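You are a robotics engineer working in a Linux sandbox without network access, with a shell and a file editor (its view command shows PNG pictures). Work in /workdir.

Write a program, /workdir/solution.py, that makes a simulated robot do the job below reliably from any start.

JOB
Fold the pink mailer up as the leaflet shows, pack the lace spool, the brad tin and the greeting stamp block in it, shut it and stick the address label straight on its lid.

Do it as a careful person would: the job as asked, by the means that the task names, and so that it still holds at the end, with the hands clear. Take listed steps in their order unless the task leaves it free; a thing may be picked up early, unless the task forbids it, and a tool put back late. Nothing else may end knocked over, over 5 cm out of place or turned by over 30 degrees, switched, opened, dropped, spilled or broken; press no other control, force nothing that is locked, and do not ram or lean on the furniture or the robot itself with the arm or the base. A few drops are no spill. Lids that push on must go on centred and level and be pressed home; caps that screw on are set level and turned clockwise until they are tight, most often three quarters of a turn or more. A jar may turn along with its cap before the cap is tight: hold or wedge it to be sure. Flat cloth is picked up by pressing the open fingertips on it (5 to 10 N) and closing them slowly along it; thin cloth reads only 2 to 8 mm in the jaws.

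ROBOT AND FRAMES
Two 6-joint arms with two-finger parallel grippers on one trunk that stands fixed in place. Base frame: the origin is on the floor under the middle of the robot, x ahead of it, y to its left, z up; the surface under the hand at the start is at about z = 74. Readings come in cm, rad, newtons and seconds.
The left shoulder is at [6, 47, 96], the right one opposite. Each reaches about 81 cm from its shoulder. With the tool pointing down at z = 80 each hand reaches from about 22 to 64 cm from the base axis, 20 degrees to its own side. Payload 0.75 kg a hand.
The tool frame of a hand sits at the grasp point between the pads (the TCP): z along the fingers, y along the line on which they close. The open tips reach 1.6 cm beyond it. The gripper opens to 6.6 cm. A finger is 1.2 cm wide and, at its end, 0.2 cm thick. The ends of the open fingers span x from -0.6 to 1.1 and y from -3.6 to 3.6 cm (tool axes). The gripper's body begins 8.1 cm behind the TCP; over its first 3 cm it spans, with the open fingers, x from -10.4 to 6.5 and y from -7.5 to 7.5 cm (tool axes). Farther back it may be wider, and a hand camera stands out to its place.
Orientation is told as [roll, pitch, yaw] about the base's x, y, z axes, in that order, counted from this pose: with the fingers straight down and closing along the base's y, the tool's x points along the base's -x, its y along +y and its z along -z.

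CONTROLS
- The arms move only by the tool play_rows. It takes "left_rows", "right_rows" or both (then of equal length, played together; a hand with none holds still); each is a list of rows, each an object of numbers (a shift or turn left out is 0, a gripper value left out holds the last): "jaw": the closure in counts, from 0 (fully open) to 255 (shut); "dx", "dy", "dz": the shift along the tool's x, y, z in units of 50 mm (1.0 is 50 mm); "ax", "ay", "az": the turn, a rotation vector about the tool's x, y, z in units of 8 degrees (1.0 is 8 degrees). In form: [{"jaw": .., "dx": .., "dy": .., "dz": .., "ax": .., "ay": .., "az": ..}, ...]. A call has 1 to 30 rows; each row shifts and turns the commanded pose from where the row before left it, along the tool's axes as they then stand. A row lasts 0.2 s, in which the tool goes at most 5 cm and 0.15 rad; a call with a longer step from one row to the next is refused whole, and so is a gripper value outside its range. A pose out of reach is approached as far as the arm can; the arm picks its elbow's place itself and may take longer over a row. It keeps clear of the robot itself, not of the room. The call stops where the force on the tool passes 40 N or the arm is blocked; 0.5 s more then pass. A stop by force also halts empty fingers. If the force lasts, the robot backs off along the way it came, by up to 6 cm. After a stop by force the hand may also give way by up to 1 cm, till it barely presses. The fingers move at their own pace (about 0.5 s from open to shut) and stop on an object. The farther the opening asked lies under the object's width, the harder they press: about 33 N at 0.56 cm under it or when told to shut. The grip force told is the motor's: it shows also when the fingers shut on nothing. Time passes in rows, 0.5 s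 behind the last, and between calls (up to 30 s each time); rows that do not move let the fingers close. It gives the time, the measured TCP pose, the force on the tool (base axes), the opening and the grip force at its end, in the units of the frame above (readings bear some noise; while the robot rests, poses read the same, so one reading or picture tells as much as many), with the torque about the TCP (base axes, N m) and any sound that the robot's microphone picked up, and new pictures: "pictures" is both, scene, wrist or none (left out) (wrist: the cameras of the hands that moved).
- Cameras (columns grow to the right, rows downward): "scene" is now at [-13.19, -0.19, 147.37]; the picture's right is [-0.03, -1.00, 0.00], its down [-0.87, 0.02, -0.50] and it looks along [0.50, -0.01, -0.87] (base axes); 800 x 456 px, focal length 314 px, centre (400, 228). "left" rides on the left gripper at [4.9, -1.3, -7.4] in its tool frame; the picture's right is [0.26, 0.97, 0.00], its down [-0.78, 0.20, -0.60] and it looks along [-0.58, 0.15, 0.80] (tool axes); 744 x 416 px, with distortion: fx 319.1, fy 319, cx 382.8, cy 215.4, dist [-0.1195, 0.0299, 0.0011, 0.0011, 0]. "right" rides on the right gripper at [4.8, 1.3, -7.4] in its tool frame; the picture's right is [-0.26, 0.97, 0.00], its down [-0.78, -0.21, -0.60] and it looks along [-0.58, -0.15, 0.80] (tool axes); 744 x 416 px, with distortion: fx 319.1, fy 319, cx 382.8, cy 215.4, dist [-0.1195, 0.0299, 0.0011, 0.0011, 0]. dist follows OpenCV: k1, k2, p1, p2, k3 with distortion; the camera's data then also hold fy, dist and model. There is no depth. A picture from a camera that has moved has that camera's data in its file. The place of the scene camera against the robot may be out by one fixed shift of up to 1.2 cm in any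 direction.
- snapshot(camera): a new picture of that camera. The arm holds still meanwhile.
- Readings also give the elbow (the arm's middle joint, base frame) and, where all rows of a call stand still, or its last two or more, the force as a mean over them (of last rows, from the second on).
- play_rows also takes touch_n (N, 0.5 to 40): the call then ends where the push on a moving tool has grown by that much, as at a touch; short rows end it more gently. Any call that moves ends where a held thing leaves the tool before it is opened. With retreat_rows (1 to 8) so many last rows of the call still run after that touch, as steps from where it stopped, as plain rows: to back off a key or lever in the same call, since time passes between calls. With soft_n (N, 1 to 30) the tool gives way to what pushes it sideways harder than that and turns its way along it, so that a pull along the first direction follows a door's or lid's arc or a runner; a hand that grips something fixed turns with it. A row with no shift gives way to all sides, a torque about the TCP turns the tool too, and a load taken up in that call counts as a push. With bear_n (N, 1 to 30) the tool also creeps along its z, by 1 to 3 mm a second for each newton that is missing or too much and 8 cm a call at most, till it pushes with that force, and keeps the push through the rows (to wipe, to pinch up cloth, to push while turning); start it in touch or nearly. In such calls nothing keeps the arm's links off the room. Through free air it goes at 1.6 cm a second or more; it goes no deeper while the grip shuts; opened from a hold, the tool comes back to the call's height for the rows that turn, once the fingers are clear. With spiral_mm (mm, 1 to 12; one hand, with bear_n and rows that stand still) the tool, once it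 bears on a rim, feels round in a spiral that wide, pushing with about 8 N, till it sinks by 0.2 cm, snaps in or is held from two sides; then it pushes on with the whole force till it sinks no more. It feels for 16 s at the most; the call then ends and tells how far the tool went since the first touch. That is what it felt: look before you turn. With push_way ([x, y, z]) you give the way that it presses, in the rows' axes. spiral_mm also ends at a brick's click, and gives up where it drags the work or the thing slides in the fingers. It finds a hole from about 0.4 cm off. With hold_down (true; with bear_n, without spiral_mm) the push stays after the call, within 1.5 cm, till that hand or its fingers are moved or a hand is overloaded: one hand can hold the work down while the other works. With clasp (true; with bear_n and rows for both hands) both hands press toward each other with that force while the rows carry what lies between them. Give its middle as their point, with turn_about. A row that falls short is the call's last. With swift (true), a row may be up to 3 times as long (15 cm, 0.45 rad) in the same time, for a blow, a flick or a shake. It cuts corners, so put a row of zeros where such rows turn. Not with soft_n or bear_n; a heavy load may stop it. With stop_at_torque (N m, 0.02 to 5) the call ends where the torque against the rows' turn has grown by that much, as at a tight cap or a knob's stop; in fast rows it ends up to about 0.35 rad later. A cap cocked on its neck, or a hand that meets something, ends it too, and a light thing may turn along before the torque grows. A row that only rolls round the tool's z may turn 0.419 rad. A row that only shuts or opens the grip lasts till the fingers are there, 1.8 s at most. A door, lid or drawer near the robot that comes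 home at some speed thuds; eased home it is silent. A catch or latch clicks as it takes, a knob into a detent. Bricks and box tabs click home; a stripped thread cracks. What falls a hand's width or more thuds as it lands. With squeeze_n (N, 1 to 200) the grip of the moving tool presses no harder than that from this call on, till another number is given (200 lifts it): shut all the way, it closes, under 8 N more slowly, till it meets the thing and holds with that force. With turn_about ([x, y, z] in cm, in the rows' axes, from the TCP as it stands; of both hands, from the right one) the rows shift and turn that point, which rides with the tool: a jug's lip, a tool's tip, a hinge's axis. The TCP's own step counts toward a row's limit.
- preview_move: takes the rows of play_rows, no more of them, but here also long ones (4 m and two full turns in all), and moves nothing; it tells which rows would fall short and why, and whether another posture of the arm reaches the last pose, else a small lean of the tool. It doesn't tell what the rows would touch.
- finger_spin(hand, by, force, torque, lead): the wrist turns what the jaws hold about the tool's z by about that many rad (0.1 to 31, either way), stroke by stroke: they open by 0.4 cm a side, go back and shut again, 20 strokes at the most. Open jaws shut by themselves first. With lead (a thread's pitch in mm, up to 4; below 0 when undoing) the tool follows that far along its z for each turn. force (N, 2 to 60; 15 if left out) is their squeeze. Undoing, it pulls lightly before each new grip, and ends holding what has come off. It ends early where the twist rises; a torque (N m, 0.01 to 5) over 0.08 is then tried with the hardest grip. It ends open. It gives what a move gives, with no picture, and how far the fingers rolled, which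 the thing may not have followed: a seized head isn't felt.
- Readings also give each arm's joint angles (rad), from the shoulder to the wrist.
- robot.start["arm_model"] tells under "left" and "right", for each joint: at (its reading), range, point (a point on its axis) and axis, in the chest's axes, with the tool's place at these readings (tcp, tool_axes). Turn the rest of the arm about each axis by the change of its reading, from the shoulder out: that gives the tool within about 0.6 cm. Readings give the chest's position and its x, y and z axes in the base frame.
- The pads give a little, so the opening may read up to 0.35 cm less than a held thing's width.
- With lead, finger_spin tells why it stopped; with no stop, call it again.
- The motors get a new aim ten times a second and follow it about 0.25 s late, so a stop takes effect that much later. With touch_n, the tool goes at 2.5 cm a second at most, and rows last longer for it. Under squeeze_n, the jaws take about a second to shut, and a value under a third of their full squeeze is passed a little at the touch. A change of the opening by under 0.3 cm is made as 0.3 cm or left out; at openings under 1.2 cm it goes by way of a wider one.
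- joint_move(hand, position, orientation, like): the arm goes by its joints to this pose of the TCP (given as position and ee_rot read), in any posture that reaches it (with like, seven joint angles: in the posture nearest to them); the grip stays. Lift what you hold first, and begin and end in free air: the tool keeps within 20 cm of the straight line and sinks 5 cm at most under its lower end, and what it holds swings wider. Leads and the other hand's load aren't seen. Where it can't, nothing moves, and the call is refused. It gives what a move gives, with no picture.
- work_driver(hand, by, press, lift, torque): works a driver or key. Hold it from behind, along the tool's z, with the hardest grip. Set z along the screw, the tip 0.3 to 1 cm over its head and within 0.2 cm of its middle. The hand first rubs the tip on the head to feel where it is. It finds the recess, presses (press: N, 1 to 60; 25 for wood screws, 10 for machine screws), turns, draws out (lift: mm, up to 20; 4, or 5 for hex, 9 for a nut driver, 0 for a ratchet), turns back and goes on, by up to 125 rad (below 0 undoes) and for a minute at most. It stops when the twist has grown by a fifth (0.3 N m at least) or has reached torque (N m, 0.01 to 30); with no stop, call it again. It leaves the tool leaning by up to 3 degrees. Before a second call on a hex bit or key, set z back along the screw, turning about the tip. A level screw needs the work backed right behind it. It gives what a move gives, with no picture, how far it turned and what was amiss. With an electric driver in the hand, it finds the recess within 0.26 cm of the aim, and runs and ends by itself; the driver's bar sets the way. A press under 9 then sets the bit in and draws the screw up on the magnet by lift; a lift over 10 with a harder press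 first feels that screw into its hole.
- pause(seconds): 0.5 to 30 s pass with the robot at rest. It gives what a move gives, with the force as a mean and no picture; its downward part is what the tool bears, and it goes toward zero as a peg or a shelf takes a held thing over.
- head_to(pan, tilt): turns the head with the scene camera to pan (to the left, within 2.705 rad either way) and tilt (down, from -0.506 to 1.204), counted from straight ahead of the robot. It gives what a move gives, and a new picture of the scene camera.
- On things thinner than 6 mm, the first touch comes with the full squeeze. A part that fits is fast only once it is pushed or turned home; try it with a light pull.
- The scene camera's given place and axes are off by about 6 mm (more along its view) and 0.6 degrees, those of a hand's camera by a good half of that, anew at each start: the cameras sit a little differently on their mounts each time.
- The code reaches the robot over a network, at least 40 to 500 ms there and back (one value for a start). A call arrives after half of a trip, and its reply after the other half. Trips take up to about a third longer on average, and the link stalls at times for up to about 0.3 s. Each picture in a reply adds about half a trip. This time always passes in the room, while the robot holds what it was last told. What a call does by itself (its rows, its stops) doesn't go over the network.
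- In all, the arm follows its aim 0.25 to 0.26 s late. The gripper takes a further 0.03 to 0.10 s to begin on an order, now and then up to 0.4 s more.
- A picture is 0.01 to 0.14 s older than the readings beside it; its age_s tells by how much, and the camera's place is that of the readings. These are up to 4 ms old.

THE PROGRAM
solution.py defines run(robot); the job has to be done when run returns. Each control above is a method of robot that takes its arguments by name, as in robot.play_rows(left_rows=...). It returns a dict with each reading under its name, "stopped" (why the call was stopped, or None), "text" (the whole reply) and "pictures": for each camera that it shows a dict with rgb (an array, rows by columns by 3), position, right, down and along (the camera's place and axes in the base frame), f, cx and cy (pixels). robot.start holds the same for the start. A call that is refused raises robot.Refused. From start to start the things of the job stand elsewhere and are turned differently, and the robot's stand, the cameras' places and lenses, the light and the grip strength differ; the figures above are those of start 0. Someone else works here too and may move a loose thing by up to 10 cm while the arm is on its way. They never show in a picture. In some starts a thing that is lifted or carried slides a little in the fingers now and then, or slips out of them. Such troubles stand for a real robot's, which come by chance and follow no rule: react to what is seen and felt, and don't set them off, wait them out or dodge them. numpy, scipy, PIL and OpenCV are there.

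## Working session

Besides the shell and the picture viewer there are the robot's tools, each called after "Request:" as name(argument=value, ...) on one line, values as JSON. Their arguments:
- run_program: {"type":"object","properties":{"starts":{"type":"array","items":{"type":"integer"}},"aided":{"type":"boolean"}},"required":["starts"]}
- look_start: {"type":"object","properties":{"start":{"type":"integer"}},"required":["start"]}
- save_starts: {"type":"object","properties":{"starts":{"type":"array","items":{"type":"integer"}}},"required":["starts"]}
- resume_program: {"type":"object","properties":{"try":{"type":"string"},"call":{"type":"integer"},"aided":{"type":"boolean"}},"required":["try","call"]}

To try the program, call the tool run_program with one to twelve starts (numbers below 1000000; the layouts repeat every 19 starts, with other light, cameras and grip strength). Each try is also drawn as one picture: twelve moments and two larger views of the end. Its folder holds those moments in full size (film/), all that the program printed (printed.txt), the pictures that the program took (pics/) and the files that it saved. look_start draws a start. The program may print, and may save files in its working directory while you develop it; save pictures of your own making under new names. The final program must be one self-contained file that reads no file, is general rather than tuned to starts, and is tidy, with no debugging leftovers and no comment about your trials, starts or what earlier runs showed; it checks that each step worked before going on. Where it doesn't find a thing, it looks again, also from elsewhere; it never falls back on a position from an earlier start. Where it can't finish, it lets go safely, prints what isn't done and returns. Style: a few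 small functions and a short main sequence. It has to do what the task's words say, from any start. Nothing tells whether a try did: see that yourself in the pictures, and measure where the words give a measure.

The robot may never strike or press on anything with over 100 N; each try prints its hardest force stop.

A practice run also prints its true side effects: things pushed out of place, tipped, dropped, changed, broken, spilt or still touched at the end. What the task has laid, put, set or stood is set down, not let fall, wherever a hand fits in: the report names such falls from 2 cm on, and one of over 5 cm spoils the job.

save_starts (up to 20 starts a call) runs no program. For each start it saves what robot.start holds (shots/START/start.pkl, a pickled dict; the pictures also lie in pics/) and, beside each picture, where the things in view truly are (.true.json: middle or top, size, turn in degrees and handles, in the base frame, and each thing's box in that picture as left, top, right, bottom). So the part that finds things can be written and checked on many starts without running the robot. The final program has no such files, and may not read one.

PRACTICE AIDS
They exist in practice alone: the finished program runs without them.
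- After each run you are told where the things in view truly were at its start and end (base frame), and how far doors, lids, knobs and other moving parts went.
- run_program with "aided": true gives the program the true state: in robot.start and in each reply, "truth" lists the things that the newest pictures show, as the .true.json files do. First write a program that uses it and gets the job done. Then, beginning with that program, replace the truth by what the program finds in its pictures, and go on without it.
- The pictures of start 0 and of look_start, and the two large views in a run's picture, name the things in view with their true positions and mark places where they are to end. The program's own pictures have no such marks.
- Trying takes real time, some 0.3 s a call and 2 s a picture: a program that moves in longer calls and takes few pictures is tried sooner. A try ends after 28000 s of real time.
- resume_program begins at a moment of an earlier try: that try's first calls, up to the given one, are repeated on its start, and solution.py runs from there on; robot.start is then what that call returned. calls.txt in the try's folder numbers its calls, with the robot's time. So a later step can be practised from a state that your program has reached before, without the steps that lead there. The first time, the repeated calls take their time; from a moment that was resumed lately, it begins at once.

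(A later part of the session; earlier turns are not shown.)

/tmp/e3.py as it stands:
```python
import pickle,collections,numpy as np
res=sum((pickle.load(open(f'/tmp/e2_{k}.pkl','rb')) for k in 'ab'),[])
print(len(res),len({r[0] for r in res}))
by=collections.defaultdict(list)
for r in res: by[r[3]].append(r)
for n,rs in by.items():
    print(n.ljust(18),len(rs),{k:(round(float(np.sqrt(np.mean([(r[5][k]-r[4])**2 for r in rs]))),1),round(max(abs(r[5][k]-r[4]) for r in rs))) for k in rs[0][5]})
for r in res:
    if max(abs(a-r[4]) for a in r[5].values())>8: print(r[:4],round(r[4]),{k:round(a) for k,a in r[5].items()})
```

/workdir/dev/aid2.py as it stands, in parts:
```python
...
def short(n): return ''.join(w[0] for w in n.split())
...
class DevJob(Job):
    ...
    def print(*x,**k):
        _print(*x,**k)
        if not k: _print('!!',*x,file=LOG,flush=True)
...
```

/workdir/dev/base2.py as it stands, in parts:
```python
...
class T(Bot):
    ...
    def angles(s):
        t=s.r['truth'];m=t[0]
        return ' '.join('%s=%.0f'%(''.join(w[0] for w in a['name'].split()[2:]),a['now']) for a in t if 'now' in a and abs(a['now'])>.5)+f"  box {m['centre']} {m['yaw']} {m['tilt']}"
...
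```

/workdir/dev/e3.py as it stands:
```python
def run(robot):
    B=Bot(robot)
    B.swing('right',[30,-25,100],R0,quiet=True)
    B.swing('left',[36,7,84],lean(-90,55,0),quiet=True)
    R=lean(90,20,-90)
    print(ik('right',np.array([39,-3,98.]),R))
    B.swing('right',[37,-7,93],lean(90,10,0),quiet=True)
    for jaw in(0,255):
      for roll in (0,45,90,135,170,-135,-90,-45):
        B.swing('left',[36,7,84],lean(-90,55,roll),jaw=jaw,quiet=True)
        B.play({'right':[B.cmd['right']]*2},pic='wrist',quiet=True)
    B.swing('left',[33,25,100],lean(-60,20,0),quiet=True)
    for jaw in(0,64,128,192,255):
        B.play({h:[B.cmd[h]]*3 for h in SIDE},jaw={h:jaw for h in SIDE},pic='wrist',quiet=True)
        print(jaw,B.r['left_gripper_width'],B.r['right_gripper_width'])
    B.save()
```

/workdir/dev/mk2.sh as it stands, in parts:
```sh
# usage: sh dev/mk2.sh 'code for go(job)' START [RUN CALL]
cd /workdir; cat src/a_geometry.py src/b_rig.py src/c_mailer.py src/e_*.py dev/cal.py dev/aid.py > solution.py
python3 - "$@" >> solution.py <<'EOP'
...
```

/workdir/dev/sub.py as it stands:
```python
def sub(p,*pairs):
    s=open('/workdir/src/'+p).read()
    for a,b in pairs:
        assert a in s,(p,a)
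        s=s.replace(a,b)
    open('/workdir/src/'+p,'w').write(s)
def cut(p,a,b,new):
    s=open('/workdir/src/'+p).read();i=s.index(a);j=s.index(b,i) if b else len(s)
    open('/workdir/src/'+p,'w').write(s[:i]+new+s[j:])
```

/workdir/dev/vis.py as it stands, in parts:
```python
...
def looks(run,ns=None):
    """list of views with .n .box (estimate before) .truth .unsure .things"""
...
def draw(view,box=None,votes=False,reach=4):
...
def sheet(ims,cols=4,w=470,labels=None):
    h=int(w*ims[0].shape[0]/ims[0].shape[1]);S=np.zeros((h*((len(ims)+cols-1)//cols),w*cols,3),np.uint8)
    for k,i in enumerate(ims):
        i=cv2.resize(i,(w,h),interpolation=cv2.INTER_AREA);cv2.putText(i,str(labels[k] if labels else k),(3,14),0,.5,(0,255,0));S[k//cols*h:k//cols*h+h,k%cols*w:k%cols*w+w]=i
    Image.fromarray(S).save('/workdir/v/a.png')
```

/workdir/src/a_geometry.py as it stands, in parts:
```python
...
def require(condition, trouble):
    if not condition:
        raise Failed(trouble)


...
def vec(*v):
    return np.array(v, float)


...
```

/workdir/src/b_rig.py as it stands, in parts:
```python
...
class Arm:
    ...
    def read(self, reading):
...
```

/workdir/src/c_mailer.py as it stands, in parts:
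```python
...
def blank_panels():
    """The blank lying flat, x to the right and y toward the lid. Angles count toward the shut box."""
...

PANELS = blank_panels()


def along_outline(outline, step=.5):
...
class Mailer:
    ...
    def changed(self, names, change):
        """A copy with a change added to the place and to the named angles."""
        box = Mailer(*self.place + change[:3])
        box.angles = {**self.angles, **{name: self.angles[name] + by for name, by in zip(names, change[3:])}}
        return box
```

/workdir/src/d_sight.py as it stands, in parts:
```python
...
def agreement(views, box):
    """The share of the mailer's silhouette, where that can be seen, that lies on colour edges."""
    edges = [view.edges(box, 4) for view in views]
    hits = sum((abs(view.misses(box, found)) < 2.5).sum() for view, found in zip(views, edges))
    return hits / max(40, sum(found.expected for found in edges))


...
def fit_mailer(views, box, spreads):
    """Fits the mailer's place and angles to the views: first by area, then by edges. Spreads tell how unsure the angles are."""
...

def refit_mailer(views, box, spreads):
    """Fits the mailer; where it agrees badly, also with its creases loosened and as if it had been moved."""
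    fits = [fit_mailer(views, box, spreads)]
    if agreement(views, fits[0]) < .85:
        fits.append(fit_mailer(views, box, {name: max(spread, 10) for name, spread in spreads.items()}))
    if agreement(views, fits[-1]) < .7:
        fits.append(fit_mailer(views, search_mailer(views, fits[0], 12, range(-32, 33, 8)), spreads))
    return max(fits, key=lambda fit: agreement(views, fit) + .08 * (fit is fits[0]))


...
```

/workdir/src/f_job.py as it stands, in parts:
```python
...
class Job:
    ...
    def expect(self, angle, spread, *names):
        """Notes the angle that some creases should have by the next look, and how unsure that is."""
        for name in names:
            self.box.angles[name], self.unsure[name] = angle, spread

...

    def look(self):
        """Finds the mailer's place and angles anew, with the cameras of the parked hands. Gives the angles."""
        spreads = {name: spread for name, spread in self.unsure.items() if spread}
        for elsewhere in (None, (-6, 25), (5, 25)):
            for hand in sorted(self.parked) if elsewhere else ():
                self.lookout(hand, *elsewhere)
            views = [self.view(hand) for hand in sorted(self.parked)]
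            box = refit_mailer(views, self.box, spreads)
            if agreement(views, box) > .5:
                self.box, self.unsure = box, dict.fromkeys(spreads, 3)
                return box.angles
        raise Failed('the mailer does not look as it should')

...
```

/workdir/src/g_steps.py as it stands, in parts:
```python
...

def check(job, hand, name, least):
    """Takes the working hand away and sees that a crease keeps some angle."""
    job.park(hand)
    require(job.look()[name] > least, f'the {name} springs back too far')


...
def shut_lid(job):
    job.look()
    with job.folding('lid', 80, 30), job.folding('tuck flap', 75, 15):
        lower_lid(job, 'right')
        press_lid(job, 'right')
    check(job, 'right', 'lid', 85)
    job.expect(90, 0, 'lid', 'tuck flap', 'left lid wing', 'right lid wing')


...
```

```bash
cd /workdir && python3 - <<'E'
exec(open('dev/sub.py').read())
sub('c_mailer.py',('''        box.angles = {**self.angles, **{name: self.angles[name] + by for name, by in zip(names, change[3:])}}
        return box
''','''        box.angles = {**self.angles, **{name: self.angles[name] + by for name, by in zip(names, change[3:])}}
        return box

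    def squared(self, names):
        """A copy with the named creases at right angles."""
        return self.changed(names, vec(0, 0, 0, *(90 - self.angles[name] for name in names)))
'''),('''PANELS = blank_panels()
''','''PANELS = blank_panels()
LID_PARTS = 'lid', 'tuck flap', 'left lid wing', 'right lid wing'
'''))
sub('d_sight.py',('''def refit_mailer(views, box, spreads):
    """Fits the mailer; where it agrees badly, also with its creases loosened and as if it had been moved."""
''','''def refit_mailer(views, box, spreads, square=()):
    """Fits the mailer; where it agrees badly, also with its creases loosened and as if it had been moved.
    Creases that should be square are taken as such if that agrees about as well."""
'''),('''    return max(fits, key=lambda fit: agreement(views, fit) + .08 * (fit is fits[0]))
''','''    best = max(fits, key=lambda fit: agreement(views, fit) + .08 * (fit is fits[0]))
    if square:
        hoped = fit_mailer(views, box.squared(square), {name: spreads[name] for name in spreads if name not in square})
        if agreement(views, hoped) > agreement(views, best) - .04:
            return hoped
    return best
'''))
sub('f_job.py',('def look(self):','def look(self, square=()):'),('refit_mailer(views, self.box, spreads)','refit_mailer(views, self.box, spreads, square)'))
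sub('g_steps.py',('def check(job, hand, name, least):','def check(job, hand, name, least, square=()):'),
 ('require(job.look()[name] > least','require(job.look(square)[name] > least'),
 ("check(job, 'right', 'lid', 85)","check(job, 'right', 'lid', 85, LID_PARTS)"),
 ("job.expect(90, 0, 'lid', 'tuck flap', 'left lid wing', 'right lid wing')","job.expect(90, 0, *LID_PARTS)"))
E
grep -n "def look" -A12 dev/aid*.py dev/base*.py dev/mk3.sh 2>/dev/null | head -40; cat dev/mk3.sh
cat > /tmp/e7.py <<'E'
import sys,os
exec(open('dev/vis.py').read())
cv2.setNumThreads(1)
for run in sys.argv[1:]:
    ns=[d['n'] for d in pickle.load(open(f'/workdir/runs/{run}/looks.pkl','rb')) if d['unsure'].get('lid',0)>5]
    groups=[]
    for v in looks(run,set(ns)):
        if v.truth is None: continue
        if groups and groups[-1][-1].n==v.n-1 and groups[-1][-1].hand!=v.hand: groups[-1].append(v)
        else: groups.append([v])
    for g in groups:
        v=g[0];sp={n:s for n,s in v.unsure.items() if s}
        f=refit_mailer(g,v.box,sp,LID_PARTS)
        print(run,v.n,'true',round(v.truth.angles['lid']),'est',round(f.angles['lid']),round(float(agreement(g,f)),2),(f.place-v.truth.place).round(1),flush=True)
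E
(timeout 560 python3 /tmp/e7.py 084_start34 085_start34 086_start34 087_start34 088_start34 089_start34 090_start34 091_start34 084_start25 084_start26 084_start27 084_start29 > /tmp/e5a.txt 2>&1 &
timeout 560 python3 /tmp/e7.py 084_start30 084_start32 084_start33 084_start35 084_start36 084_start47 083_start22 083_start23 083_start37 081_start18 081_start9 080_start4 080_start5 > /tmp/e5b.txt 2>&1 ; wait); cat /tmp/e5a.txt /tmp/e5b.txt
```

```text
dev/aid.py:68:    def look(s,*a,**k):
dev/aid.py-69-        s.things.update(s.tap.things)
dev/aid.py-70-        s.box.place=vec(*s.tap.ang['box'][:3]);s.box.angles.update({n:v for n,v in s.tap.ang.items() if n!='box'})
dev/aid.py-71-    def bw(s): say('   bw',s.tap.ang['back wall'])
dev/aid.py-72-    def shot(s,tag,eye=(-35,10,12)):
dev/aid.py-73-        if 'sim' in globals(): sim.shot(tag,eye)
dev/aid.py-74-    def travel(s,hand,aim,low=False):
dev/aid.py-75-        if low: s.rig.move(hand,aim,free=True)
dev/aid.py-76-        else: s.rig.travel(hand,aim,s.height)
dev/aid.py-77-    def park(s,hand):
dev/aid.py-78-        s.travel(hand,s.box.frame(hand).aim((20,0,17),down(x=-20),(0,-1,0),OPEN))
--
dev/aid2.py:68:    def look(s):
dev/aid2.py-69-        s._v=[];big=[n for n,v in s.unsure.items() if v>3]
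dev/aid2.py-70-        try: return Job.look(s)
dev/aid2.py-71-        finally:
dev/aid2.py-72-            T=s.tap.ang;e=''
dev/aid2.py-73-            if 'box' in T: e=f"{(s.box.place-T['box'][:3]).round(1)} "+' '.join(f'{short(n)}={v:.0f}/{T.get(n,0):.0f}' for n,v in s.box.angles.items() if n in big or abs(v-T.get(n,0))>(1 if n=='back wall' else 8))
dev/aid2.py-74-            else: e=f'{s.box.place.round(1)} '+' '.join(f'{short(n)}={s.box.angles[n]:.0f}' for n in big)
dev/aid2.py-75-            say(f'  {s.tap.n} look',''.join(v.arm.hand[0] for v in s._v),f'a{agreement(s._v,s.box):.2f}',tidy(e));s._v=[]
dev/aid2.py-76-    def glance(s,hand,name,near,span):
dev/aid2.py-77-        r=Job.glance(s,hand,name,near,span);s._v=[]
dev/aid2.py-78-        say(f'  {s.tap.n} glance',name,r and tidy(str((s.things[name]-s.tap.things.get(name,0)).round(1))));return r
dev/aid2.py-79-    def note(s,*a): say('  note',*a)
dev/aid2.py-80-_keep=Tap.keep
--
dev/base2.py:68:    def look(s,pic='both',hs=SIDE,tag='look'):
dev/base2.py-69-        s.play({h:[s.cmd[h]] for h in hs},pic=pic,quiet=True);s.report([],tag)
dev/base2.py-70-def azim(B,h,t):
dev/base2.py-71-    w=B.box[1].T@(B.box[0]-[6,47*SIDE[h],0])+t;return np.degrees(np.arctan2(w[1],w[0]))
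dev/base2.py-72-class Tap:
dev/base2.py-73-    """counts calls and stores the controller state after each"""
dev/base2.py-74-    def __init__(s,robot): s._r=robot;s.start=robot.start;s.Refused=robot.Refused;s.n=N0;s.states={};s.B=None
dev/base2.py-75-    def keep(s):
dev/base2.py-76-        if s.B: s.states[s.n]=pickle.dumps({k:v for k,v in s.B.__dict__.items() if k not in('robot','r','log')});pickle.dump(s.states,open('states.pkl','wb'))
dev/base2.py-77-    def __getattr__(s,name):
dev/base2.py-78-        def f(**k):
dev/base2.py-79-            r=getattr(s._r,name)(**k);s.n+=1;s.keep();return r
dev/base2.py-80-        return f
# usage: sh dev/mk3.sh 'code for go(job)' [RUN CALL]
cd /workdir; cat src/[a-g]_*.py dev/aid2.py > solution.py
python3 - "$@" >> solution.py <<'EOP'
import sys,pickle,textwrap
a=sys.argv
if len(a)>2: print('N0=%s\nSTATE=%r'%(a[3],pickle.load(open(f'runs/{a[2]}/states.pkl','rb'))[int(a[3])]))
else: print('N0=0;STATE=None')
print(f'''
def go(job):
    L,R='left','right'
{textwrap.indent(a[1],'    ')}
def run(robot):
    job=DevJob(robot,STATE,N0)
    try: go(job)
    except Exception:
        import traceback;say(traceback.format_exc()[-900:])
    job.tap.save()
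''')
EOP
python3 -c "compile(open('solution.py').read(),'s','exec')"
084_start34 450 true 64 est 56 0.86 [-0.2  0.3 -0.3]
084_start34 463 true 65 est 57 0.91 [-0.2  0.3  0.7]
084_start34 476 true 66 est 58 0.92 [-0.2  0.4  0.3]
084_start34 489 true 65 est 57 0.86 [-0.3  0.4  0.8]
085_start34 471 true 52 est 54 0.91 [-0.2  0.3  0.2]
086_start34 465 true 91 est 90 0.96 [-0.2  0.2  0.3]
087_start34 472 true 92 est 90 0.95 [-0.2  0.3  0.6]
088_start34 469 true 18 est 18 0.89 [-0.1  0.3  0.6]
089_start34 472 true 8 est 12 0.93 [-0.1  0.1 -0. ]
090_start34 448 true 19 est 90 0.84 [-0.1  0.3  1. ]
090_start34 472 true 35 est 32 0.87 [-0.   0.4  2.3]
091_start34 479 true 91 est 90 0.97 [-0.3  0.2  0.3]
084_start25 401 true 91 est 90 0.94 [-0.  -0.6  0.2]
084_start25 457 true 92 est 90 0.91 [-0.  -0.7 -0.3]
084_start26 422 true 91 est 90 0.93 [-0.1 -0.2  0.5]
084_start26 467 true 92 est 90 0.96 [-0.1 -0.3  0. ]
084_start27 410 true 91 est 90 0.95 [-0.6  0.  -0.6]
084_start27 455 true 92 est 90 0.96 [-0.6 -0.  -0.6]
084_start29 423 true 91 est 90 0.95 [-0.7  0.1 -0.2]
084_start29 479 true 92 est 90 0.96 [-0.7  0.1  0.5]
084_start30 397 true 91 est 90 0.96 [ 0.5 -0.2 -0.3]
084_start30 442 true 92 est 90 0.94 [ 0.5 -0.3  0.3]
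084_start32 413 true 91 est 90 0.92 [-0.3 -0.2 -0.5]
084_start32 458 true 92 est 90 0.93 [-0.3 -0.2 -0.2]
084_start33 417 true 91 est 90 0.96 [ 0.2 -0.2  0.2]
084_start33 462 true 92 est 90 0.97 [ 0.2 -0.2  0.1]
084_start35 410 true 91 est 90 0.93 [0.3 0.5 0.4]
084_start35 455 true 92 est 90 0.96 [0.3 0.4 0.7]
084_start36 419 true 92 est 90 0.96 [-0.3  0.1  0.4]
084_start36 462 true 92 est 90 0.96 [-0.2  0.1  0.6]
084_start47 395 true 91 est 90 0.97 [0.5 0.1 0.3]
084_start47 440 true 92 est 90 0.97 [ 0.4  0.2 -0.3]
083_start22 405 true 91 est 90 0.95 [-0.3 -0.1  0.5]
083_start23 431 true 92 est 90 0.93 [-0.4  0.2  0.3]
083_start37 479 true 91 est 90 0.97 [-0.4 -0.4 -0.9]
081_start18 454 true 91 est 90 0.92 [-0.4 -0.4 -1.1]
080_start4 740 true 91 est 90 0.94 [-0.5  0.1  0.1]
080_start5 708 true 92 est 90 0.91 [ 0.1  0.  -0.2]
```

```bash
cd /workdir && python3 - <<'E'
exec(open('dev/sub.py').read())
sub('d_sight.py',("if agreement(views, hoped) > agreement(views, best) - .04:","if agreement(views, hoped) > max(.87, agreement(views, best) - .04):"))
s=open('dev/aid2.py').read().replace('def look(s):','def look(s,*a):').replace('Job.look(s)','Job.look(s,*a)');open('dev/aid2.py','w').write(s)
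E
python3 /tmp/e7.py 090_start34 084_start25; sed -i "s/^variants=.*/variants={'old':old}/" /tmp/e2.py
(timeout 500 python3 /tmp/e2.py a 094_start69 084_start33 084_start34 084_start35 > /tmp/e2a.txt 2>&1 &
timeout 500 python3 /tmp/e2.py b 084_start36 084_start47 083_start23 083_start37 > /tmp/e2b.txt 2>&1 ; wait); python3 /tmp/e3.py | grep -v "'lid'\|outer wall')"
```

```text
090_start34 448 true 19 est 16 0.87 [-0.1  0.4  1. ]
090_start34 472 true 35 est 32 0.87 [-0.   0.4  2.3]
084_start25 401 true 91 est 90 0.94 [-0.  -0.6  0.2]
084_start25 457 true 92 est 90 0.91 [-0.  -0.7 -0.3]
99 5
front wall         23 {'old': (1.1, 2)}
right front ear    10 {'old': (2.8, 7)}
left front ear     9 {'old': (4.1, 7)}
right back ear     10 {'old': (2.6, 4)}
left back ear      8 {'old': (2.7, 4)}
back wall          9 {'old': (0.6, 1)}
left outer wall    4 {'old': (44.1, 46)}
right outer wall   4 {'old': (1.4, 2)}
tuck flap          8 {'old': (9.1, 21)}
right lid wing     4 {'old': (3.1, 5)}
left lid wing      4 {'old': (1.9, 2)}
lid                6 {'old': (56.1, 79)}
('084_start36', 419, 2, 'tuck flap') 88 {'old': 67}
('083_start23', 431, 2, 'tuck flap') 88 {'old': 77}
```

```bash
cd /workdir && cat src/e_pack.py src/e_tag.py
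```

```text
# ---------------------------------------------------------------- packing

Item = namedtuple('Item', 'size berth lean')
ITEMS = {'stamp block': Item((4.4, 2.4, 1.7), (0, -2.1), 5),
         'brad tin': Item((4, 4, 1.7), (3.5, 1.4), 19),
         'lace spool': Item((4.2, 4.2, 1.7), (-3.5, 1.4), 19)}
LABEL_SIZE = 6, 8.5
GRIP_HEIGHT = .45


def clearance(aim, blocks):
    """The distance between a hand and the nearest of some blocks (frame, middle, size)."""
    points = aim.p + np.vstack(hand_parts(aim.gap)) @ aim.R.T
    beyond = [abs(frame.local(points) - middle) - np.divide(size, 2) for frame, middle, size in blocks]
    return min((np.linalg.norm(np.maximum(b, 0), axis=1) + np.minimum(b.max(1), 0)).min() for b in beyond)


def obstacles(job, but):
    """The robot's deck, the feeder with its label, the mailer's panels, and the things to be packed."""
    feeder = level(job.things['label'])
    return [(BASE, (-2, 0, 78), (40, 200, 10.6)), (feeder, (0, 4.05, -4), (12, 11.8, 8)), (feeder, (0, 0, 0), (*LABEL_SIZE, .4)),
            *((job.box.panel(name), (*(c.min(0) + c.max(0)) / 2, 0), (*np.ptp(c, axis=0), CARD))
              for name, c in CORNERS.items() if name != 'base'),
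            *((level(job.things[name]), (0, 0, .85), ITEMS[name].size) for name in ITEMS if name != but and name in job.things)]


def item_grip(place, name, gap=0):
    return level(place).aim((0, 0, GRIP_HEIGHT), down(y=ITEMS[name].lean), (0, 1, 0), gap)


def best_grip(job, hand, name, like=None):
    """The way to take a thing that leaves the hand most room."""
    *place, yaw = job.things[name]
    width, depth, _ = ITEMS[name].size
    aims = [item_grip((*place, yaw + spin), name, width + 2) for spin in range(0, 360, 15 if depth == width else 180)]
    blocks, arm = obstacles(job, name), job.rig.arms[hand]
    aims = [aim for aim in aims if arm.joints(aim) is not None and arm.joints(shifted(aim, z=11)) is not None]
    require(aims, f'the {name} is out of reach')
    if like:
        return max(aims, key=lambda aim: np.trace(aim.R.T @ like.R))
    return max(aims, key=lambda aim: min(clearance(aim, blocks), 1.5) - .1 * abs(arm.joints(aim)[5]))


def holds(job, hand, name):
    return abs(job.rig.arms[hand].gap - ITEMS[name].size[0] + .1) < .6


def pick(job, hand, name):
    """Looks at a thing once more from just above, takes it by its sides and lifts it."""
    aim = best_grip(job, hand, name)
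    job.travel(hand, shifted(aim, z=7)._replace(gap=OPEN))
    if job.glance(hand, name, job.things[name], 2):
        aim = best_grip(job, hand, name, aim)
    job.rig.move(hand, shifted(aim, z=3), free=True)
    require(job.rig.move(hand, aim, step=.5, touch_n=25), f'the fingers do not get round the {name}')
    job.rig.grip(hand, 0, squeeze=15)
    require(holds(job, hand, name), f'the fingers missed the {name}')
    job.taken_from[hand] = job.rig.arms[hand].aim
    job.rig.move(hand, shifted(job.taken_from[hand], z=11))


def stow(job, hand, name):
    """Sets the thing in the hand down on its place in the box."""
    floor, width, berth = job.box.frame(), ITEMS[name].size[0], ITEMS[name].berth

    def at(x, y, z, gap=0):
        return item_grip((*floor.point((x, y, z)), job.box.place[2]), name, gap)
    gate = SIGN[hand] * 26, -2, 12
    job.travel(hand, at(*gate))
    if holds(job, hand, name):
        job.watch()
    for z, step in (9, 1.5), (1.2, 1.5), (.1, .3):
        if holds(job, hand, name):
            job.rig.move(hand, at(*berth, z), step=step)
    held = holds(job, hand, name)
    del job.taken_from[hand]
    job.rig.grip(hand, width + 1)
    job.rig.move(hand, raised(hand, job.rig.arms[hand].aim, 9), at(*gate, width + 1))
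    require(held, f'the {name} has slipped from the fingers')
    job.things[name] = vec(*floor.point((*berth, CARD)), job.box.place[2])


def lies_in_box(job, hand, name):
    """Looks whether a thing that got away has landed in the box."""
    floor = job.box.frame().point((0, 0, CARD))
    job.travel(hand, viewpoint(level((*floor, 0)), (0, 20 * SIGN[hand]), (0, 1, 0), 25))
    return job.glance(hand, name, floor, 7)


# ---------------------------------------------------------------- the label

BITE, PITCH, LID_TOP = 1.3, 42, 6.45


def label_grip(frame, gap=0, y=0, z=0):
    """The aim for fingers that hold the near end of a label by its faces."""
    return frame.aim((0, y + BITE - LABEL_SIZE[1] / 2, z), (0, cos(PITCH), -sin(PITCH)), (-1, 0, 0), gap)


def label_place(box):
    """Where the leaflet shows the label on the lid."""
    return level((*box.frame().point((2, 0, LID_TOP)), box.place[2]))


def take_label(job, hand):
    """Pinches the end that overhangs the feeder and peels the label off."""
    label = level(job.things['label'])
    job.travel(hand, drawn_back(label_grip(label, 3, z=.2), 3.5))
    job.rig.move(hand, label_grip(label, 3, z=.2), step=.6)
    job.rig.move(hand, *(label_grip(label, 3 - 3 * t, z=.2 + .6 * t) for t in np.linspace(.2, 1, 5)))
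    job.rig.grip(hand, 0)
    peeled = label_grip(label, y=-1, z=2.5)
    job.rig.move(hand, peeled, raised(hand, peeled, 15), step=.5)
    require(not job.glance(hand, 'label', job.things['label'], 1), 'the label has stayed on the feeder')
    job.taken_from[hand] = label_grip(label, z=.8)
    job.holding.add(hand)


def presser(job, x, y, z=0):
    return label_place(job.box).aim((x, y, z), down(x=-25, y=-10), (1, 0, 0), 0)


def press_label(job, hand, x, y):
    touch = presser(job, x, y)
    job.rig.move(hand, shifted(touch, z=1.5), touch, pushing(hand, touch, vec(0, 0, -7)), step=.6)


def see_label(job, hand, frame):
    """Where the label lies in a frame over the box (x, y, yaw), as a hand sees it from above."""
    for lean, camera in ((-15, 0), (0, 1, 0)), ((-18, -5), (1, 0, 0)):
        job.travel(hand, viewpoint(level((*frame.origin, job.box.place[2])), lean, camera, 14))
        seen = spot(job.view(hand), 'label', frame, 2.5, least=.55)
        if seen is not None:
            return vec(*seen[:2], wrap(seen[2], 360))
    raise Failed('the label is not where it should be')


def lay_label(job, hand):
    """Sets the far end of the label on the lid, lowers the rest, and lets go while the other hand holds it down."""
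    other, free, hang = OTHER[hand], LABEL_SIZE[1] - BITE, PITCH + 3
    lid = label_place(job.box)

    def at(angle, z=0., back=0., gap=0):
        radius = np.interp(angle, (8, hang), (free - .3, free))
        return label_grip(lid, gap, free - radius * cos(angle) - back, radius * sin(angle) + z)
    job.travel(hand, at(hang, z=2))
    job.watch()
    middle = lid.point(vec(0, 1 - cos(hang), sin(hang)) * LABEL_SIZE[1] / 2 + (0, 0, 2))
    x, _, yaw = see_label(job, other, Frame(middle, lid.axes @ turn((-np.radians(hang), 0, 0))))
    axes = lid.axes @ rot_z(-np.radians(yaw))
    lid = Frame(lid.origin - axes @ vec(x, 0, 0), axes)
    job.travel(other, presser(job, 7, 3, 6))
    job.rig.move(hand, at(hang, z=2), *map(at, np.linspace(hang, 8, 10)), step=.5)
    press_label(job, other, 0, 2.8)
    job.rig.grip(hand, 1)
    job.holding.clear()
    del job.taken_from[hand]
    job.rig.move(hand, at(8, .5, 3, 1), step=.5)
    job.rig.move(hand, at(8, 8, 3, 1))
    unpin(job, other)


def rub_label(job, hand):
    """Presses the label on all over."""
    for x, y in ((0, .5), (0, -2.7), (2, -3.2), (-2, -3.2), (-2, 0), (2, 0), (2, 3.2), (-2, 3.2)):
        press_label(job, hand, x, y)
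        job.rig.move(hand, presser(job, x, y), presser(job, x, y, 1.5), step=.8)
```

```bash
cd /workdir && grep -n "low=" runs/084_start25/printed.txt | head -4; sed -n 1,50p dev/aid2.py | grep -n "ang" | head; cat > /tmp/e8.py <<'E'
exec(open('dev/vis.py').read())
v=looks('084_start25',{222})[0]
f=refit_mailer([v],v.box,{n:s for n,s in v.unsure.items() if s})
print({short(n):(round(a),round(v.truth.angles[n])) for n,a in f.angles.items()},agreement([v],f))
sheet([draw(v),draw(v,f,reach=0)],cols=2,w=640)
E
python3 /tmp/e8.py
```

```text
13:    def __init__(s,robot,n=0): s._r=robot;s.start=robot.start;s.Refused=robot.Refused;s.n=n;s.states={};s.job=None;s.log=[];s.last='';s.ang={};s.shown={};s.b0=0;s.things={}
24:        if s.job: s.states[s.n]=pickle.dumps(dict(arms={h:{**a.__dict__,'aim':tuple(a.aim)} for h,a in s.job.rig.arms.items()},box=s.job.box.__dict__,ang=s.ang,things=s.things,job={k:({h:tuple(a) for h,a in v.items()} if k=='taken_from' else v) for k,v in s.job.__dict__.items() if k not in('rig','box','tap','pinned')}))
41:                if 'now' in t: s.ang[t['name'][12:]]=t['now']
42:                if t['name']=='pink mailer': s.ang['box']=[*t['centre'][:2],t['yaw'],t['tilt']]
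44:            an=' '.join(f'{short(n)}={v:.0f}' for n,v in s.ang.items() if n!='box' and abs(v-getattr(s,'shown',{}).get(n,0))>1.5)
45:            s.shown={**getattr(s,'shown',{}),**{n:v for n,v in s.ang.items() if n!='box' and abs(v-getattr(s,'shown',{}).get(n,0))>1.5}}
46:            b=np.array(s.ang.get('box',[0]*4))
50:            s.log.append(dict(r=r,n=s.n,ang=dict(s.ang),told={h:a.told for h,a in job.rig.arms.items()},hands=[h for h in HANDS if h+'_rows' in k]))
{'fw': (91, 90), 'bw': (88, 88), 'l': (0, 0), 'tf': (0, 0), 'lfe': (81, 90), 'lbe': (90, 90), 'low': (44, 90), 'lwt': (0, 1), 'liw': (0, 1), 'llw': (0, 0), 'rfe': (85, 85), 'rbe': (102, 91), 'row': (0, 4), 'rwt': (0, 0), 'riw': (0, 0), 'rlw': (0, 0)} 0.8294573643410853
```

View /workdir/v/a.png

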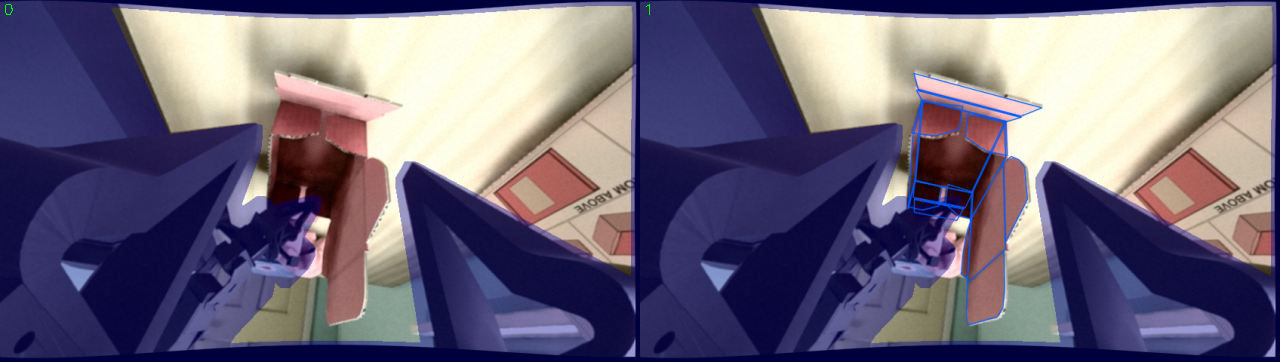

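```bash
cd /workdir && cat src/[a-h]_*.py > solution.py && python3 -c "import solution" && cp solution.py dev/final_095.py && diff dev/final_093.py solution.py; awk 'length>140' solution.py | wc -l
```

```text
441a442
> LID_PARTS = 'lid', 'tuck flap', 'left lid wing', 'right lid wing'
490a492,495
>     def squared(self, names):
>         """A copy with the named creases at right angles."""
>         return self.changed(names, vec(0, 0, 0, *(90 - self.angles[name] for name in names)))
> 
543c548
<         """How many points of a panel's outline lie on a line of the picture that runs their way."""
---
>         """How many points of a panel's outline lie on a line of the picture that runs their way; those that fall together count once."""
546c551,552
<         return -(lines * np.exp(-2j * np.angle((rim[:, 1] - rim[:, 0]) @ [1, 1j]))).real.sum()
---
>         crowd = np.exp(-((rim[:, None, 0] - rim[:, 0]) ** 2).sum(2) / 9).sum(1)
>         return -(lines * np.exp(-2j * np.angle((rim[:, 1] - rim[:, 0]) @ [1, 1j])) / crowd).real.sum()
634,635c640,642
< def refit_mailer(views, box, spreads):
<     """Fits the mailer; where it agrees badly, also with its creases loosened and as if it had been moved."""
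---
> def refit_mailer(views, box, spreads, square=()):
>     """Fits the mailer; where it agrees badly, also with its creases loosened and as if it had been moved.
>     Creases that should be square are taken as such if that agrees about as well."""
641c648,653
<     return max(fits, key=lambda fit: agreement(views, fit) + .08 * (fit is fits[0]))
---
>     best = max(fits, key=lambda fit: agreement(views, fit) + .08 * (fit is fits[0]))
>     if square:
>         hoped = fit_mailer(views, box.squared(square), {name: spreads[name] for name in spreads if name not in square})
>         if agreement(views, hoped) > max(.87, agreement(views, best) - .04):
>             return hoped
>     return best
1301c1313
<     def look(self):
---
>     def look(self, square=()):
1308c1320
<             box = refit_mailer(views, self.box, spreads)
---
>             box = refit_mailer(views, self.box, spreads, square)
1389c1401
< def check(job, hand, name, least):
---
> def check(job, hand, name, least, square=()):
1392c1404
<     require(job.look()[name] > least, f'the {name} springs back too far')
---
>     require(job.look(square)[name] > least, f'the {name} springs back too far')
1545,1546c1557,1558
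<     check(job, 'right', 'lid', 85)
<     job.expect(90, 0, 'lid', 'tuck flap', 'left lid wing', 'right lid wing')
---
>     check(job, 'right', 'lid', 85, LID_PARTS)
>     job.expect(90, 0, *LID_PARTS)
1565c1577
<     check(job, 'right', 'lid', 85)
---
>     check(job, 'right', 'lid', 85, LID_PARTS)
0
```

Request:
run_program(starts=[63])

```text
start 63: the program ran to its end; ended at 1117 s after 445 calls; force stops 0; side effects: none; picture: runs/095_start63/film.png
truly, at the start (base frame, cm): pink mailer middle [27.6, -1.4, 74.1], turned -75.0 degrees; lace spool middle [26.2, 35.4, 75.3], turned 85.0 degrees; pink mailer inside top [28.0, -1.3, 74.3], turned -75.0 degrees; brad tin middle [25.5, 26.0, 75.3], turned -95.0 degrees; greeting stamp block middle [30.8, 30.3, 75.3], turned -95.0 degrees; address label middle [37.6, 29.8, 82.0], turned -95.0 degrees; pink mailer back wall middle [36.1, 0.9, 74.1], turned to -0.0 degrees (shut 90.0, open 0.0); pink mailer lid middle [44.5, 3.1, 74.1], turned to -0.0 degrees (shut 90.0, open 0.0); pink mailer left back ear middle [33.1, 12.0, 74.1], turned to 0.0 degrees (shut 90.0, open 0.0); pink mailer right back ear middle [38.9, -10.3, 74.1], turned to 0.0 degrees (shut 90.0, open 0.0); pink mailer left lid wing middle [41.8, 13.3, 74.1], turned to 0.0 degrees (shut 90.0, open 0.0); pink mailer left outer wall middle [24.4, 10.7, 74.1], turned to -0.0 degrees (shut 90.0, open 0.0); pink mailer right lid wing middle [47.2, -7.1, 74.1], turned to 0.0 degrees (shut 90.0, open 0.0); pink mailer right outer wall middle [30.8, -13.4, 74.1], turned to -0.0 degrees (shut 90.0, open 0.0); pink mailer left wall top middle [23.5, 14.1, 74.1], turned to 0.0 degrees (shut 90.0, open 0.0); pink mailer front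 wall middle [19.1, -3.6, 74.1], turned to 0.0 degrees (shut 90.0, open 0.0)
truly, at the end (base frame, cm): address label middle [38.8, -1.9, 80.4], turned -89.0 degrees; label feeder middle [41.9, 29.4, 78.2], turned -94.0 degrees; pink mailer right wall top middle [38.3, -8.9, 80.5], turned to 84.2 degrees (shut 90.0, open 0.0); pink mailer left wall top middle [38.3, 9.2, 80.5], turned to 81.9 degrees (shut 90.0, open 0.0); pink mailer right outer wall middle [38.3, -9.2, 77.3], turned to 89.6 degrees (shut 90.0, open 0.0); brown project board middle [35.8, 29.9, 74.2], turned -94.0 degrees; pink mailer right inner wall middle [38.3, -8.5, 77.4], turned to 95.1 degrees (shut 90.0, open 0.0); pink mailer right lid wing middle [38.4, -7.5, 78.0], turned to 103.0 degrees (shut 90.0, open 0.0); pink mailer left outer wall middle [38.3, 9.5, 77.3], turned to 89.6 degrees (shut 90.0, open 0.0); pink mailer left inner wall middle [38.3, 8.8, 77.4], turned to 97.4 degrees (shut 90.0, open 0.0); pink mailer left lid wing middle [38.4, 7.8, 78.0], turned to 102.9 degrees (shut 90.0, open 0.0); pink t-shirt middle [40.8, -40.4, 77.3], its own corners (two of the hem, then the upper outer ends) [[38.4, -43.3, 74.1], [39.5, -37.4, 74.1], [37.8, -31.5, 74.1], [45.4, -45.0, 74.1]], the middle of its top edge [42.2, -37.7, 80.0], 19% lying open; pink mailer lid middle [38.4, 0.1, 80.2], turned to 91.5 degrees (shut 90.0, open 0.0); brick chimney middle [40.5, 41.5, 75.7], turned -82.0 degrees; little street lamp middle [47.0, 43.0, 77.8], turned 90.0 degrees; pink mailer tuck flap middle [32.9, 0.1, 77.2], turned to 88.1 degrees (shut 90.0, open 0.0)
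truly, parts that move: pink mailer back wall turns from 90 (shut) to 0 (open) degrees: -0 at the start, -0 to 91.2 on the way, 90.9 at the end; pink mailer lid turns from 90 (shut) to 0 (open) degrees: -0 at the start, -0.7 to 91.5 on the way, 91.5 at the end; pink mailer left back ear turns from 90 (shut) to 0 (open) degrees: 0 at the start, 0 to 153.6 on the way, 89.5 at the end; pink mailer right back ear turns from 90 (shut) to 0 (open) degrees: 0 at the start, -0.1 to 155 on the way, 89.5 at the end; pink mailer left lid wing turns from 90 (shut) to 0 (open) degrees: 0 at the start, 0 to 172 on the way, 102.9 at the end; pink mailer left outer wall turns from 90 (shut) to 0 (open) degrees: -0 at the start, -0 to 90.4 on the way, 89.6 at the end; pink mailer right lid wing turns from 90 (shut) to 0 (open) degrees: 0 at the start, -8.3 to 172 on the way, 103 at the end; pink mailer right outer wall turns from 90 (shut) to 0 (open) degrees: -0 at the start, -0 to 90.4 on the way, 89.6 at the end
The mailer is folded, packed, shut and labelled.
```

```bash
cd /workdir && cmp solution.py dev/final_095.py && echo same && ls runs | tail -4
```

```text
same
093_start72
094_start63
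094_start69
095_start63
```

Request:
run_program(starts=[67,68,70,71,73,74,75,76,79,82,83,88])

```text
start 67: the program ran to its end; ended at 1106 s after 476 calls; force stops 0; side effects: none; picture: runs/096_start67/film.png
truly, at the start (base frame, cm): pink mailer middle [29.2, 0.9, 74.1], turned -130.0 degrees; lace spool middle [34.9, 35.1, 75.3], turned 87.0 degrees; pink mailer inside top [29.6, 0.7, 74.3], turned -130.0 degrees; brad tin middle [34.5, 25.7, 75.3], turned -93.0 degrees; greeting stamp block middle [39.7, 30.2, 75.3], turned -93.0 degrees; address label middle [46.5, 29.9, 82.0], turned -93.0 degrees; pink mailer front wall middle [22.5, 6.5, 74.1], turned to 0.0 degrees (shut 90.0, open 0.0); pink mailer left outer wall middle [37.2, 10.6, 74.1], turned to -0.0 degrees (shut 90.0, open 0.0); pink mailer back wall middle [36.0, -4.7, 74.1], turned to -0.0 degrees (shut 90.0, open 0.0); pink mailer left front ear middle [29.9, 15.3, 74.1], turned to -0.0 degrees (shut 90.0, open 0.0); pink mailer left wall top middle [39.4, 13.3, 74.1], turned to 0.0 degrees (shut 90.0, open 0.0); pink mailer right outer wall middle [21.3, -8.7, 74.1], turned to -0.0 degrees (shut 90.0, open 0.0); pink mailer left back ear middle [43.2, 4.3, 74.1], turned to 0.0 degrees (shut 90.0, open 0.0); pink mailer right back ear middle [28.6, -13.5, 74.1], turned to 0.0 degrees (shut 90.0, open 0.0); pink mailer left inner wall middle [41.6, 15.9, 74.1], turned to 0.0 degrees (shut 90.0, open 0.0); pink mailer right wall top middle [19.1, -11.4, 74.1], turned to 0.0 degrees (shut 90.0, open 0.0)
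truly, at the end (base frame, cm): address label middle [39.0, -1.4, 80.4], turned -90.0 degrees; pink mailer left wall top middle [39.1, 9.2, 80.5], turned to 88.0 degrees (shut 90.0, open 0.0); pink mailer right wall top middle [38.8, -8.8, 80.5], turned to 81.1 degrees (shut 90.0, open 0.0); pink mailer left outer wall middle [39.1, 9.6, 77.3], turned to 89.6 degrees (shut 90.0, open 0.0); pink mailer right outer wall middle [38.8, -9.1, 77.3], turned to 89.6 degrees (shut 90.0, open 0.0); pink mailer right inner wall middle [38.8, -8.4, 77.5], turned to 98.1 degrees (shut 90.0, open 0.0); pink mailer left inner wall middle [39.1, 8.8, 77.4], turned to 91.4 degrees (shut 90.0, open 0.0); label feeder middle [50.6, 29.7, 78.2], turned -93.0 degrees; pink mailer left lid wing middle [39.2, 7.9, 78.0], turned to 102.9 degrees (shut 90.0, open 0.0); pink mailer right lid wing middle [39.0, -7.5, 77.9], turned to 102.9 degrees (shut 90.0, open 0.0); brown project board middle [44.5, 29.9, 74.2], turned -93.0 degrees; pink t-shirt middle [45.8, -40.4, 77.3], its own corners (two of the hem, then the upper outer ends) [[43.4, -43.3, 74.1], [44.4, -37.4, 74.1], [42.8, -31.5, 74.1], [50.4, -45.0, 74.1]], the middle of its top edge [47.2, -37.7, 80.0], 19% lying open; pink mailer lid middle [39.0, 0.2, 80.2], turned to 91.5 degrees (shut 90.0, open 0.0); brick chimney middle [45.5, 41.5, 75.7], turned -82.0 degrees; pink mailer front wall middle [33.3, 0.3, 77.3], turned to 89.4 degrees (shut 90.0, open 0.0); pink mailer tuck flap middle [33.6, 0.3, 77.2], turned to 88.1 degrees (shut 90.0, open 0.0)
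truly, parts that move: pink mailer front wall turns from 90 (shut) to 0 (open) degrees: 0 at the start, 0 to 155.4 on the way, 89.4 at the end; pink mailer left outer wall turns from 90 (shut) to 0 (open) degrees: -0 at the start, -0 to 90.4 on the way, 89.6 at the end; pink mailer back wall turns from 90 (shut) to 0 (open) degrees: -0 at the start, -0 to 91.2 on the way, 90.9 at the end; pink mailer left front ear turns from 90 (shut) to 0 (open) degrees: -0 at the start, -60.3 to 151.3 on the way, 89.5 at the end; pink mailer left wall top turns from 90 (shut) to 0 (open) degrees: 0 at the start, -0.1 to 98.5 on the way, 88 at the end; pink mailer right outer wall turns from 90 (shut) to 0 (open) degrees: -0 at the start, -0 to 90.4 on the way, 89.6 at the end; pink mailer left back ear turns from 90 (shut) to 0 (open) degrees: 0 at the start, 0 to 153.2 on the way, 89.5 at the end; pink mailer right back ear turns from 90 (shut) to 0 (open) degrees: 0 at the start, -0.1 to 154.7 on the way, 89.5 at the end
packing the stamp block: the fingers do not get round the stamp block
The mailer is folded, packed, shut and labelled.

start 68: the program ran to its end; ended at 1152 s after 482 calls; force stops 2, the hardest at 45 N; side effects: none; picture: runs/096_start68/film.png
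truly, at the start (base frame, cm): pink mailer middle [29.9, -6.8, 74.1], turned -101.0 degrees; lace spool middle [39.3, 35.7, 75.3], turned 87.0 degrees; pink mailer inside top [30.3, -6.9, 74.3], turned -101.0 degrees; brad tin middle [38.8, 26.3, 75.3], turned -93.0 degrees; greeting stamp block middle [44.0, 30.7, 75.3], turned -93.0 degrees; address label middle [50.9, 30.4, 82.0], turned -93.0 degrees; pink mailer left outer wall middle [32.2, 5.5, 74.1], turned to -0.0 degrees (shut 90.0, open 0.0); pink mailer left front ear middle [23.5, 6.1, 74.1], turned to -0.0 degrees (shut 90.0, open 0.0); pink mailer left wall top middle [32.8, 8.9, 74.1], turned to 0.0 degrees (shut 90.0, open 0.0); pink mailer front wall middle [21.2, -5.2, 74.1], turned to -0.0 degrees (shut 90.0, open 0.0); pink mailer left inner wall middle [33.4, 12.3, 74.1], turned to 0.0 degrees (shut 90.0, open 0.0); pink mailer left back ear middle [40.5, 2.9, 74.1], turned to 0.0 degrees (shut 90.0, open 0.0); pink mailer back wall middle [38.5, -8.4, 74.1], turned to -0.0 degrees (shut 90.0, open 0.0); brick chimney middle [50.5, 41.5, 75.7], turned -82.0 degrees; little shop counter middle [51.0, 49.5, 75.7], turned -85.0 degrees; label feeder middle [54.9, 30.1, 78.2], turned -93.0 degrees
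truly, at the end (base frame, cm): address label middle [37.8, -1.9, 80.4], turned -88.0 degrees; pink mailer right wall top middle [37.6, -9.0, 80.5], turned to 85.1 degrees (shut 90.0, open 0.0); pink mailer left wall top middle [37.4, 9.0, 80.5], turned to 82.7 degrees (shut 90.0, open 0.0); pink mailer right outer wall middle [37.6, -9.3, 77.3], turned to 89.6 degrees (shut 90.0, open 0.0); pink mailer right inner wall middle [37.6, -8.6, 77.4], turned to 94.3 degrees (shut 90.0, open 0.0); pink mailer right lid wing middle [37.7, -7.7, 77.9], turned to 102.9 degrees (shut 90.0, open 0.0); pink mailer left outer wall middle [37.4, 9.4, 77.3], turned to 89.6 degrees (shut 90.0, open 0.0); pink mailer left inner wall middle [37.4, 8.7, 77.4], turned to 96.6 degrees (shut 90.0, open 0.0); pink mailer left lid wing middle [37.5, 7.7, 78.0], turned to 102.9 degrees (shut 90.0, open 0.0); brown project board middle [49.0, 30.4, 74.2], turned -93.0 degrees; label feeder middle [55.1, 30.1, 78.2], turned -93.0 degrees; pink mailer lid middle [37.5, 0.0, 80.2], turned to 91.5 degrees (shut 90.0, open 0.0); pink mailer back wall middle [43.1, 0.1, 77.3], turned to 90.9 degrees (shut 90.0, open 0.0); pink mailer tuck flap middle [32.1, 0.0, 77.2], turned to 88.1 degrees (shut 90.0, open 0.0); pink mailer front wall middle [31.8, 0.0, 77.3], turned to 89.4 degrees (shut 90.0, open 0.0); pink t-shirt middle [50.8, -40.4, 77.3], its own corners (two of the hem, then the upper outer ends) [[48.4, -43.3, 74.1], [49.4, -37.4, 74.1], [47.8, -31.5, 74.1], [55.4, -45.0, 74.1]], the middle of its top edge [52.2, -37.7, 80.0], 19% lying open
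truly, parts that move: pink mailer left outer wall turns from 90 (shut) to 0 (open) degrees: -0 at the start, -0 to 90.4 on the way, 89.6 at the end; pink mailer left front ear turns from 90 (shut) to 0 (open) degrees: -0 at the start, -49.2 to 150.8 on the way, 89.5 at the end; pink mailer left wall top turns from 90 (shut) to 0 (open) degrees: 0 at the start, -0.1 to 98.1 on the way, 82.7 at the end; pink mailer front wall turns from 90 (shut) to 0 (open) degrees: -0 at the start, -0 to 152.2 on the way, 89.4 at the end; pink mailer left inner wall turns from 90 (shut) to 0 (open) degrees: 0 at the start, -0.1 to 109.5 on the way, 96.6 at the end; pink mailer left back ear turns from 90 (shut) to 0 (open) degrees: 0 at the start, 0 to 157.5 on the way, 89.5 at the end; pink mailer back wall turns from 90 (shut) to 0 (open) degrees: -0 at the start, -0 to 91.2 on the way, 90.9 at the end; pink mailer left lid wing turns from 90 (shut) to 0 (open) degrees: 0 at the start, 0 to 172 on the way, 102.9 at the end
packing the lace spool: the fingers missed the lace spool
The mailer is folded, packed, shut and labelled.

start 70: the program ran to its end; ended at 1052 s after 468 calls; force stops 2, the hardest at 50 N; side effects: none; picture: runs/096_start70/film.png
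truly, at the start (base frame, cm): pink mailer middle [22.6, 3.3, 74.1], turned -79.0 degrees; lace spool middle [37.0, 33.9, 75.3], turned 91.0 degrees; pink mailer inside top [23.0, 3.4, 74.3], turned -79.0 degrees; brad tin middle [37.1, 24.5, 75.3], turned -89.0 degrees; greeting stamp block middle [42.1, 29.3, 75.3], turned -89.0 degrees; address label middle [48.9, 29.5, 82.0], turned -89.0 degrees; pink mailer back wall middle [31.2, 5.0, 74.1], turned to -0.0 degrees (shut 90.0, open 0.0); pink mailer right back ear middle [33.3, -6.3, 74.1], turned to 0.0 degrees (shut 90.0, open 0.0); pink mailer right outer wall middle [25.0, -9.0, 74.1], turned to -0.0 degrees (shut 90.0, open 0.0); pink mailer lid middle [39.7, 6.7, 74.1], turned to -0.0 degrees (shut 90.0, open 0.0); pink mailer left back ear middle [28.8, 16.2, 74.1], turned to 0.0 degrees (shut 90.0, open 0.0); pink mailer right lid wing middle [41.7, -3.7, 74.1], turned to 0.0 degrees (shut 90.0, open 0.0); pink mailer front wall middle [14.0, 1.6, 74.1], turned to 0.0 degrees (shut 90.0, open 0.0); pink mailer right wall top middle [25.6, -12.4, 74.1], turned to 0.0 degrees (shut 90.0, open 0.0); pink mailer left outer wall middle [20.2, 15.6, 74.1], turned to -0.0 degrees (shut 90.0, open 0.0); pink mailer right front ear middle [16.3, -9.7, 74.1], turned to -0.0 degrees (shut 90.0, open 0.0)
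truly, at the end (base frame, cm): address label middle [38.9, -1.7, 80.4], turned -87.0 degrees; pink mailer right wall top middle [38.9, -8.8, 80.5], turned to 81.6 degrees (shut 90.0, open 0.0); pink mailer left wall top middle [38.4, 9.2, 80.5], turned to 82.8 degrees (shut 90.0, open 0.0); pink mailer right outer wall middle [38.9, -9.2, 77.3], turned to 89.6 degrees (shut 90.0, open 0.0); pink mailer left outer wall middle [38.4, 9.5, 77.3], turned to 89.6 degrees (shut 90.0, open 0.0); pink mailer right inner wall middle [38.8, -8.4, 77.5], turned to 97.7 degrees (shut 90.0, open 0.0); pink mailer right lid wing middle [38.9, -7.5, 77.9], turned to 102.9 degrees (shut 90.0, open 0.0); pink mailer left inner wall middle [38.4, 8.8, 77.4], turned to 96.5 degrees (shut 90.0, open 0.0); pink mailer left lid wing middle [38.6, 7.9, 78.0], turned to 102.9 degrees (shut 90.0, open 0.0); brown project board middle [46.9, 29.4, 74.2], turned -89.0 degrees; label feeder middle [53.0, 29.5, 78.2], turned -89.0 degrees; pink t-shirt middle [40.8, -40.4, 77.3], its own corners (two of the hem, then the upper outer ends) [[38.4, -43.3, 74.1], [39.5, -37.4, 74.1], [37.8, -31.5, 74.1], [45.4, -45.0, 74.1]], the middle of its top edge [42.2, -37.7, 80.0], 19% lying open; pink mailer lid middle [38.7, 0.2, 80.2], turned to 91.5 degrees (shut 90.0, open 0.0); brick chimney middle [40.5, 41.5, 75.7], turned -82.0 degrees; little street lamp middle [47.0, 43.0, 77.8], turned 90.0 degrees; pink mailer front wall middle [33.0, 0.1, 77.3], turned to 89.4 degrees (shut 90.0, open 0.0)
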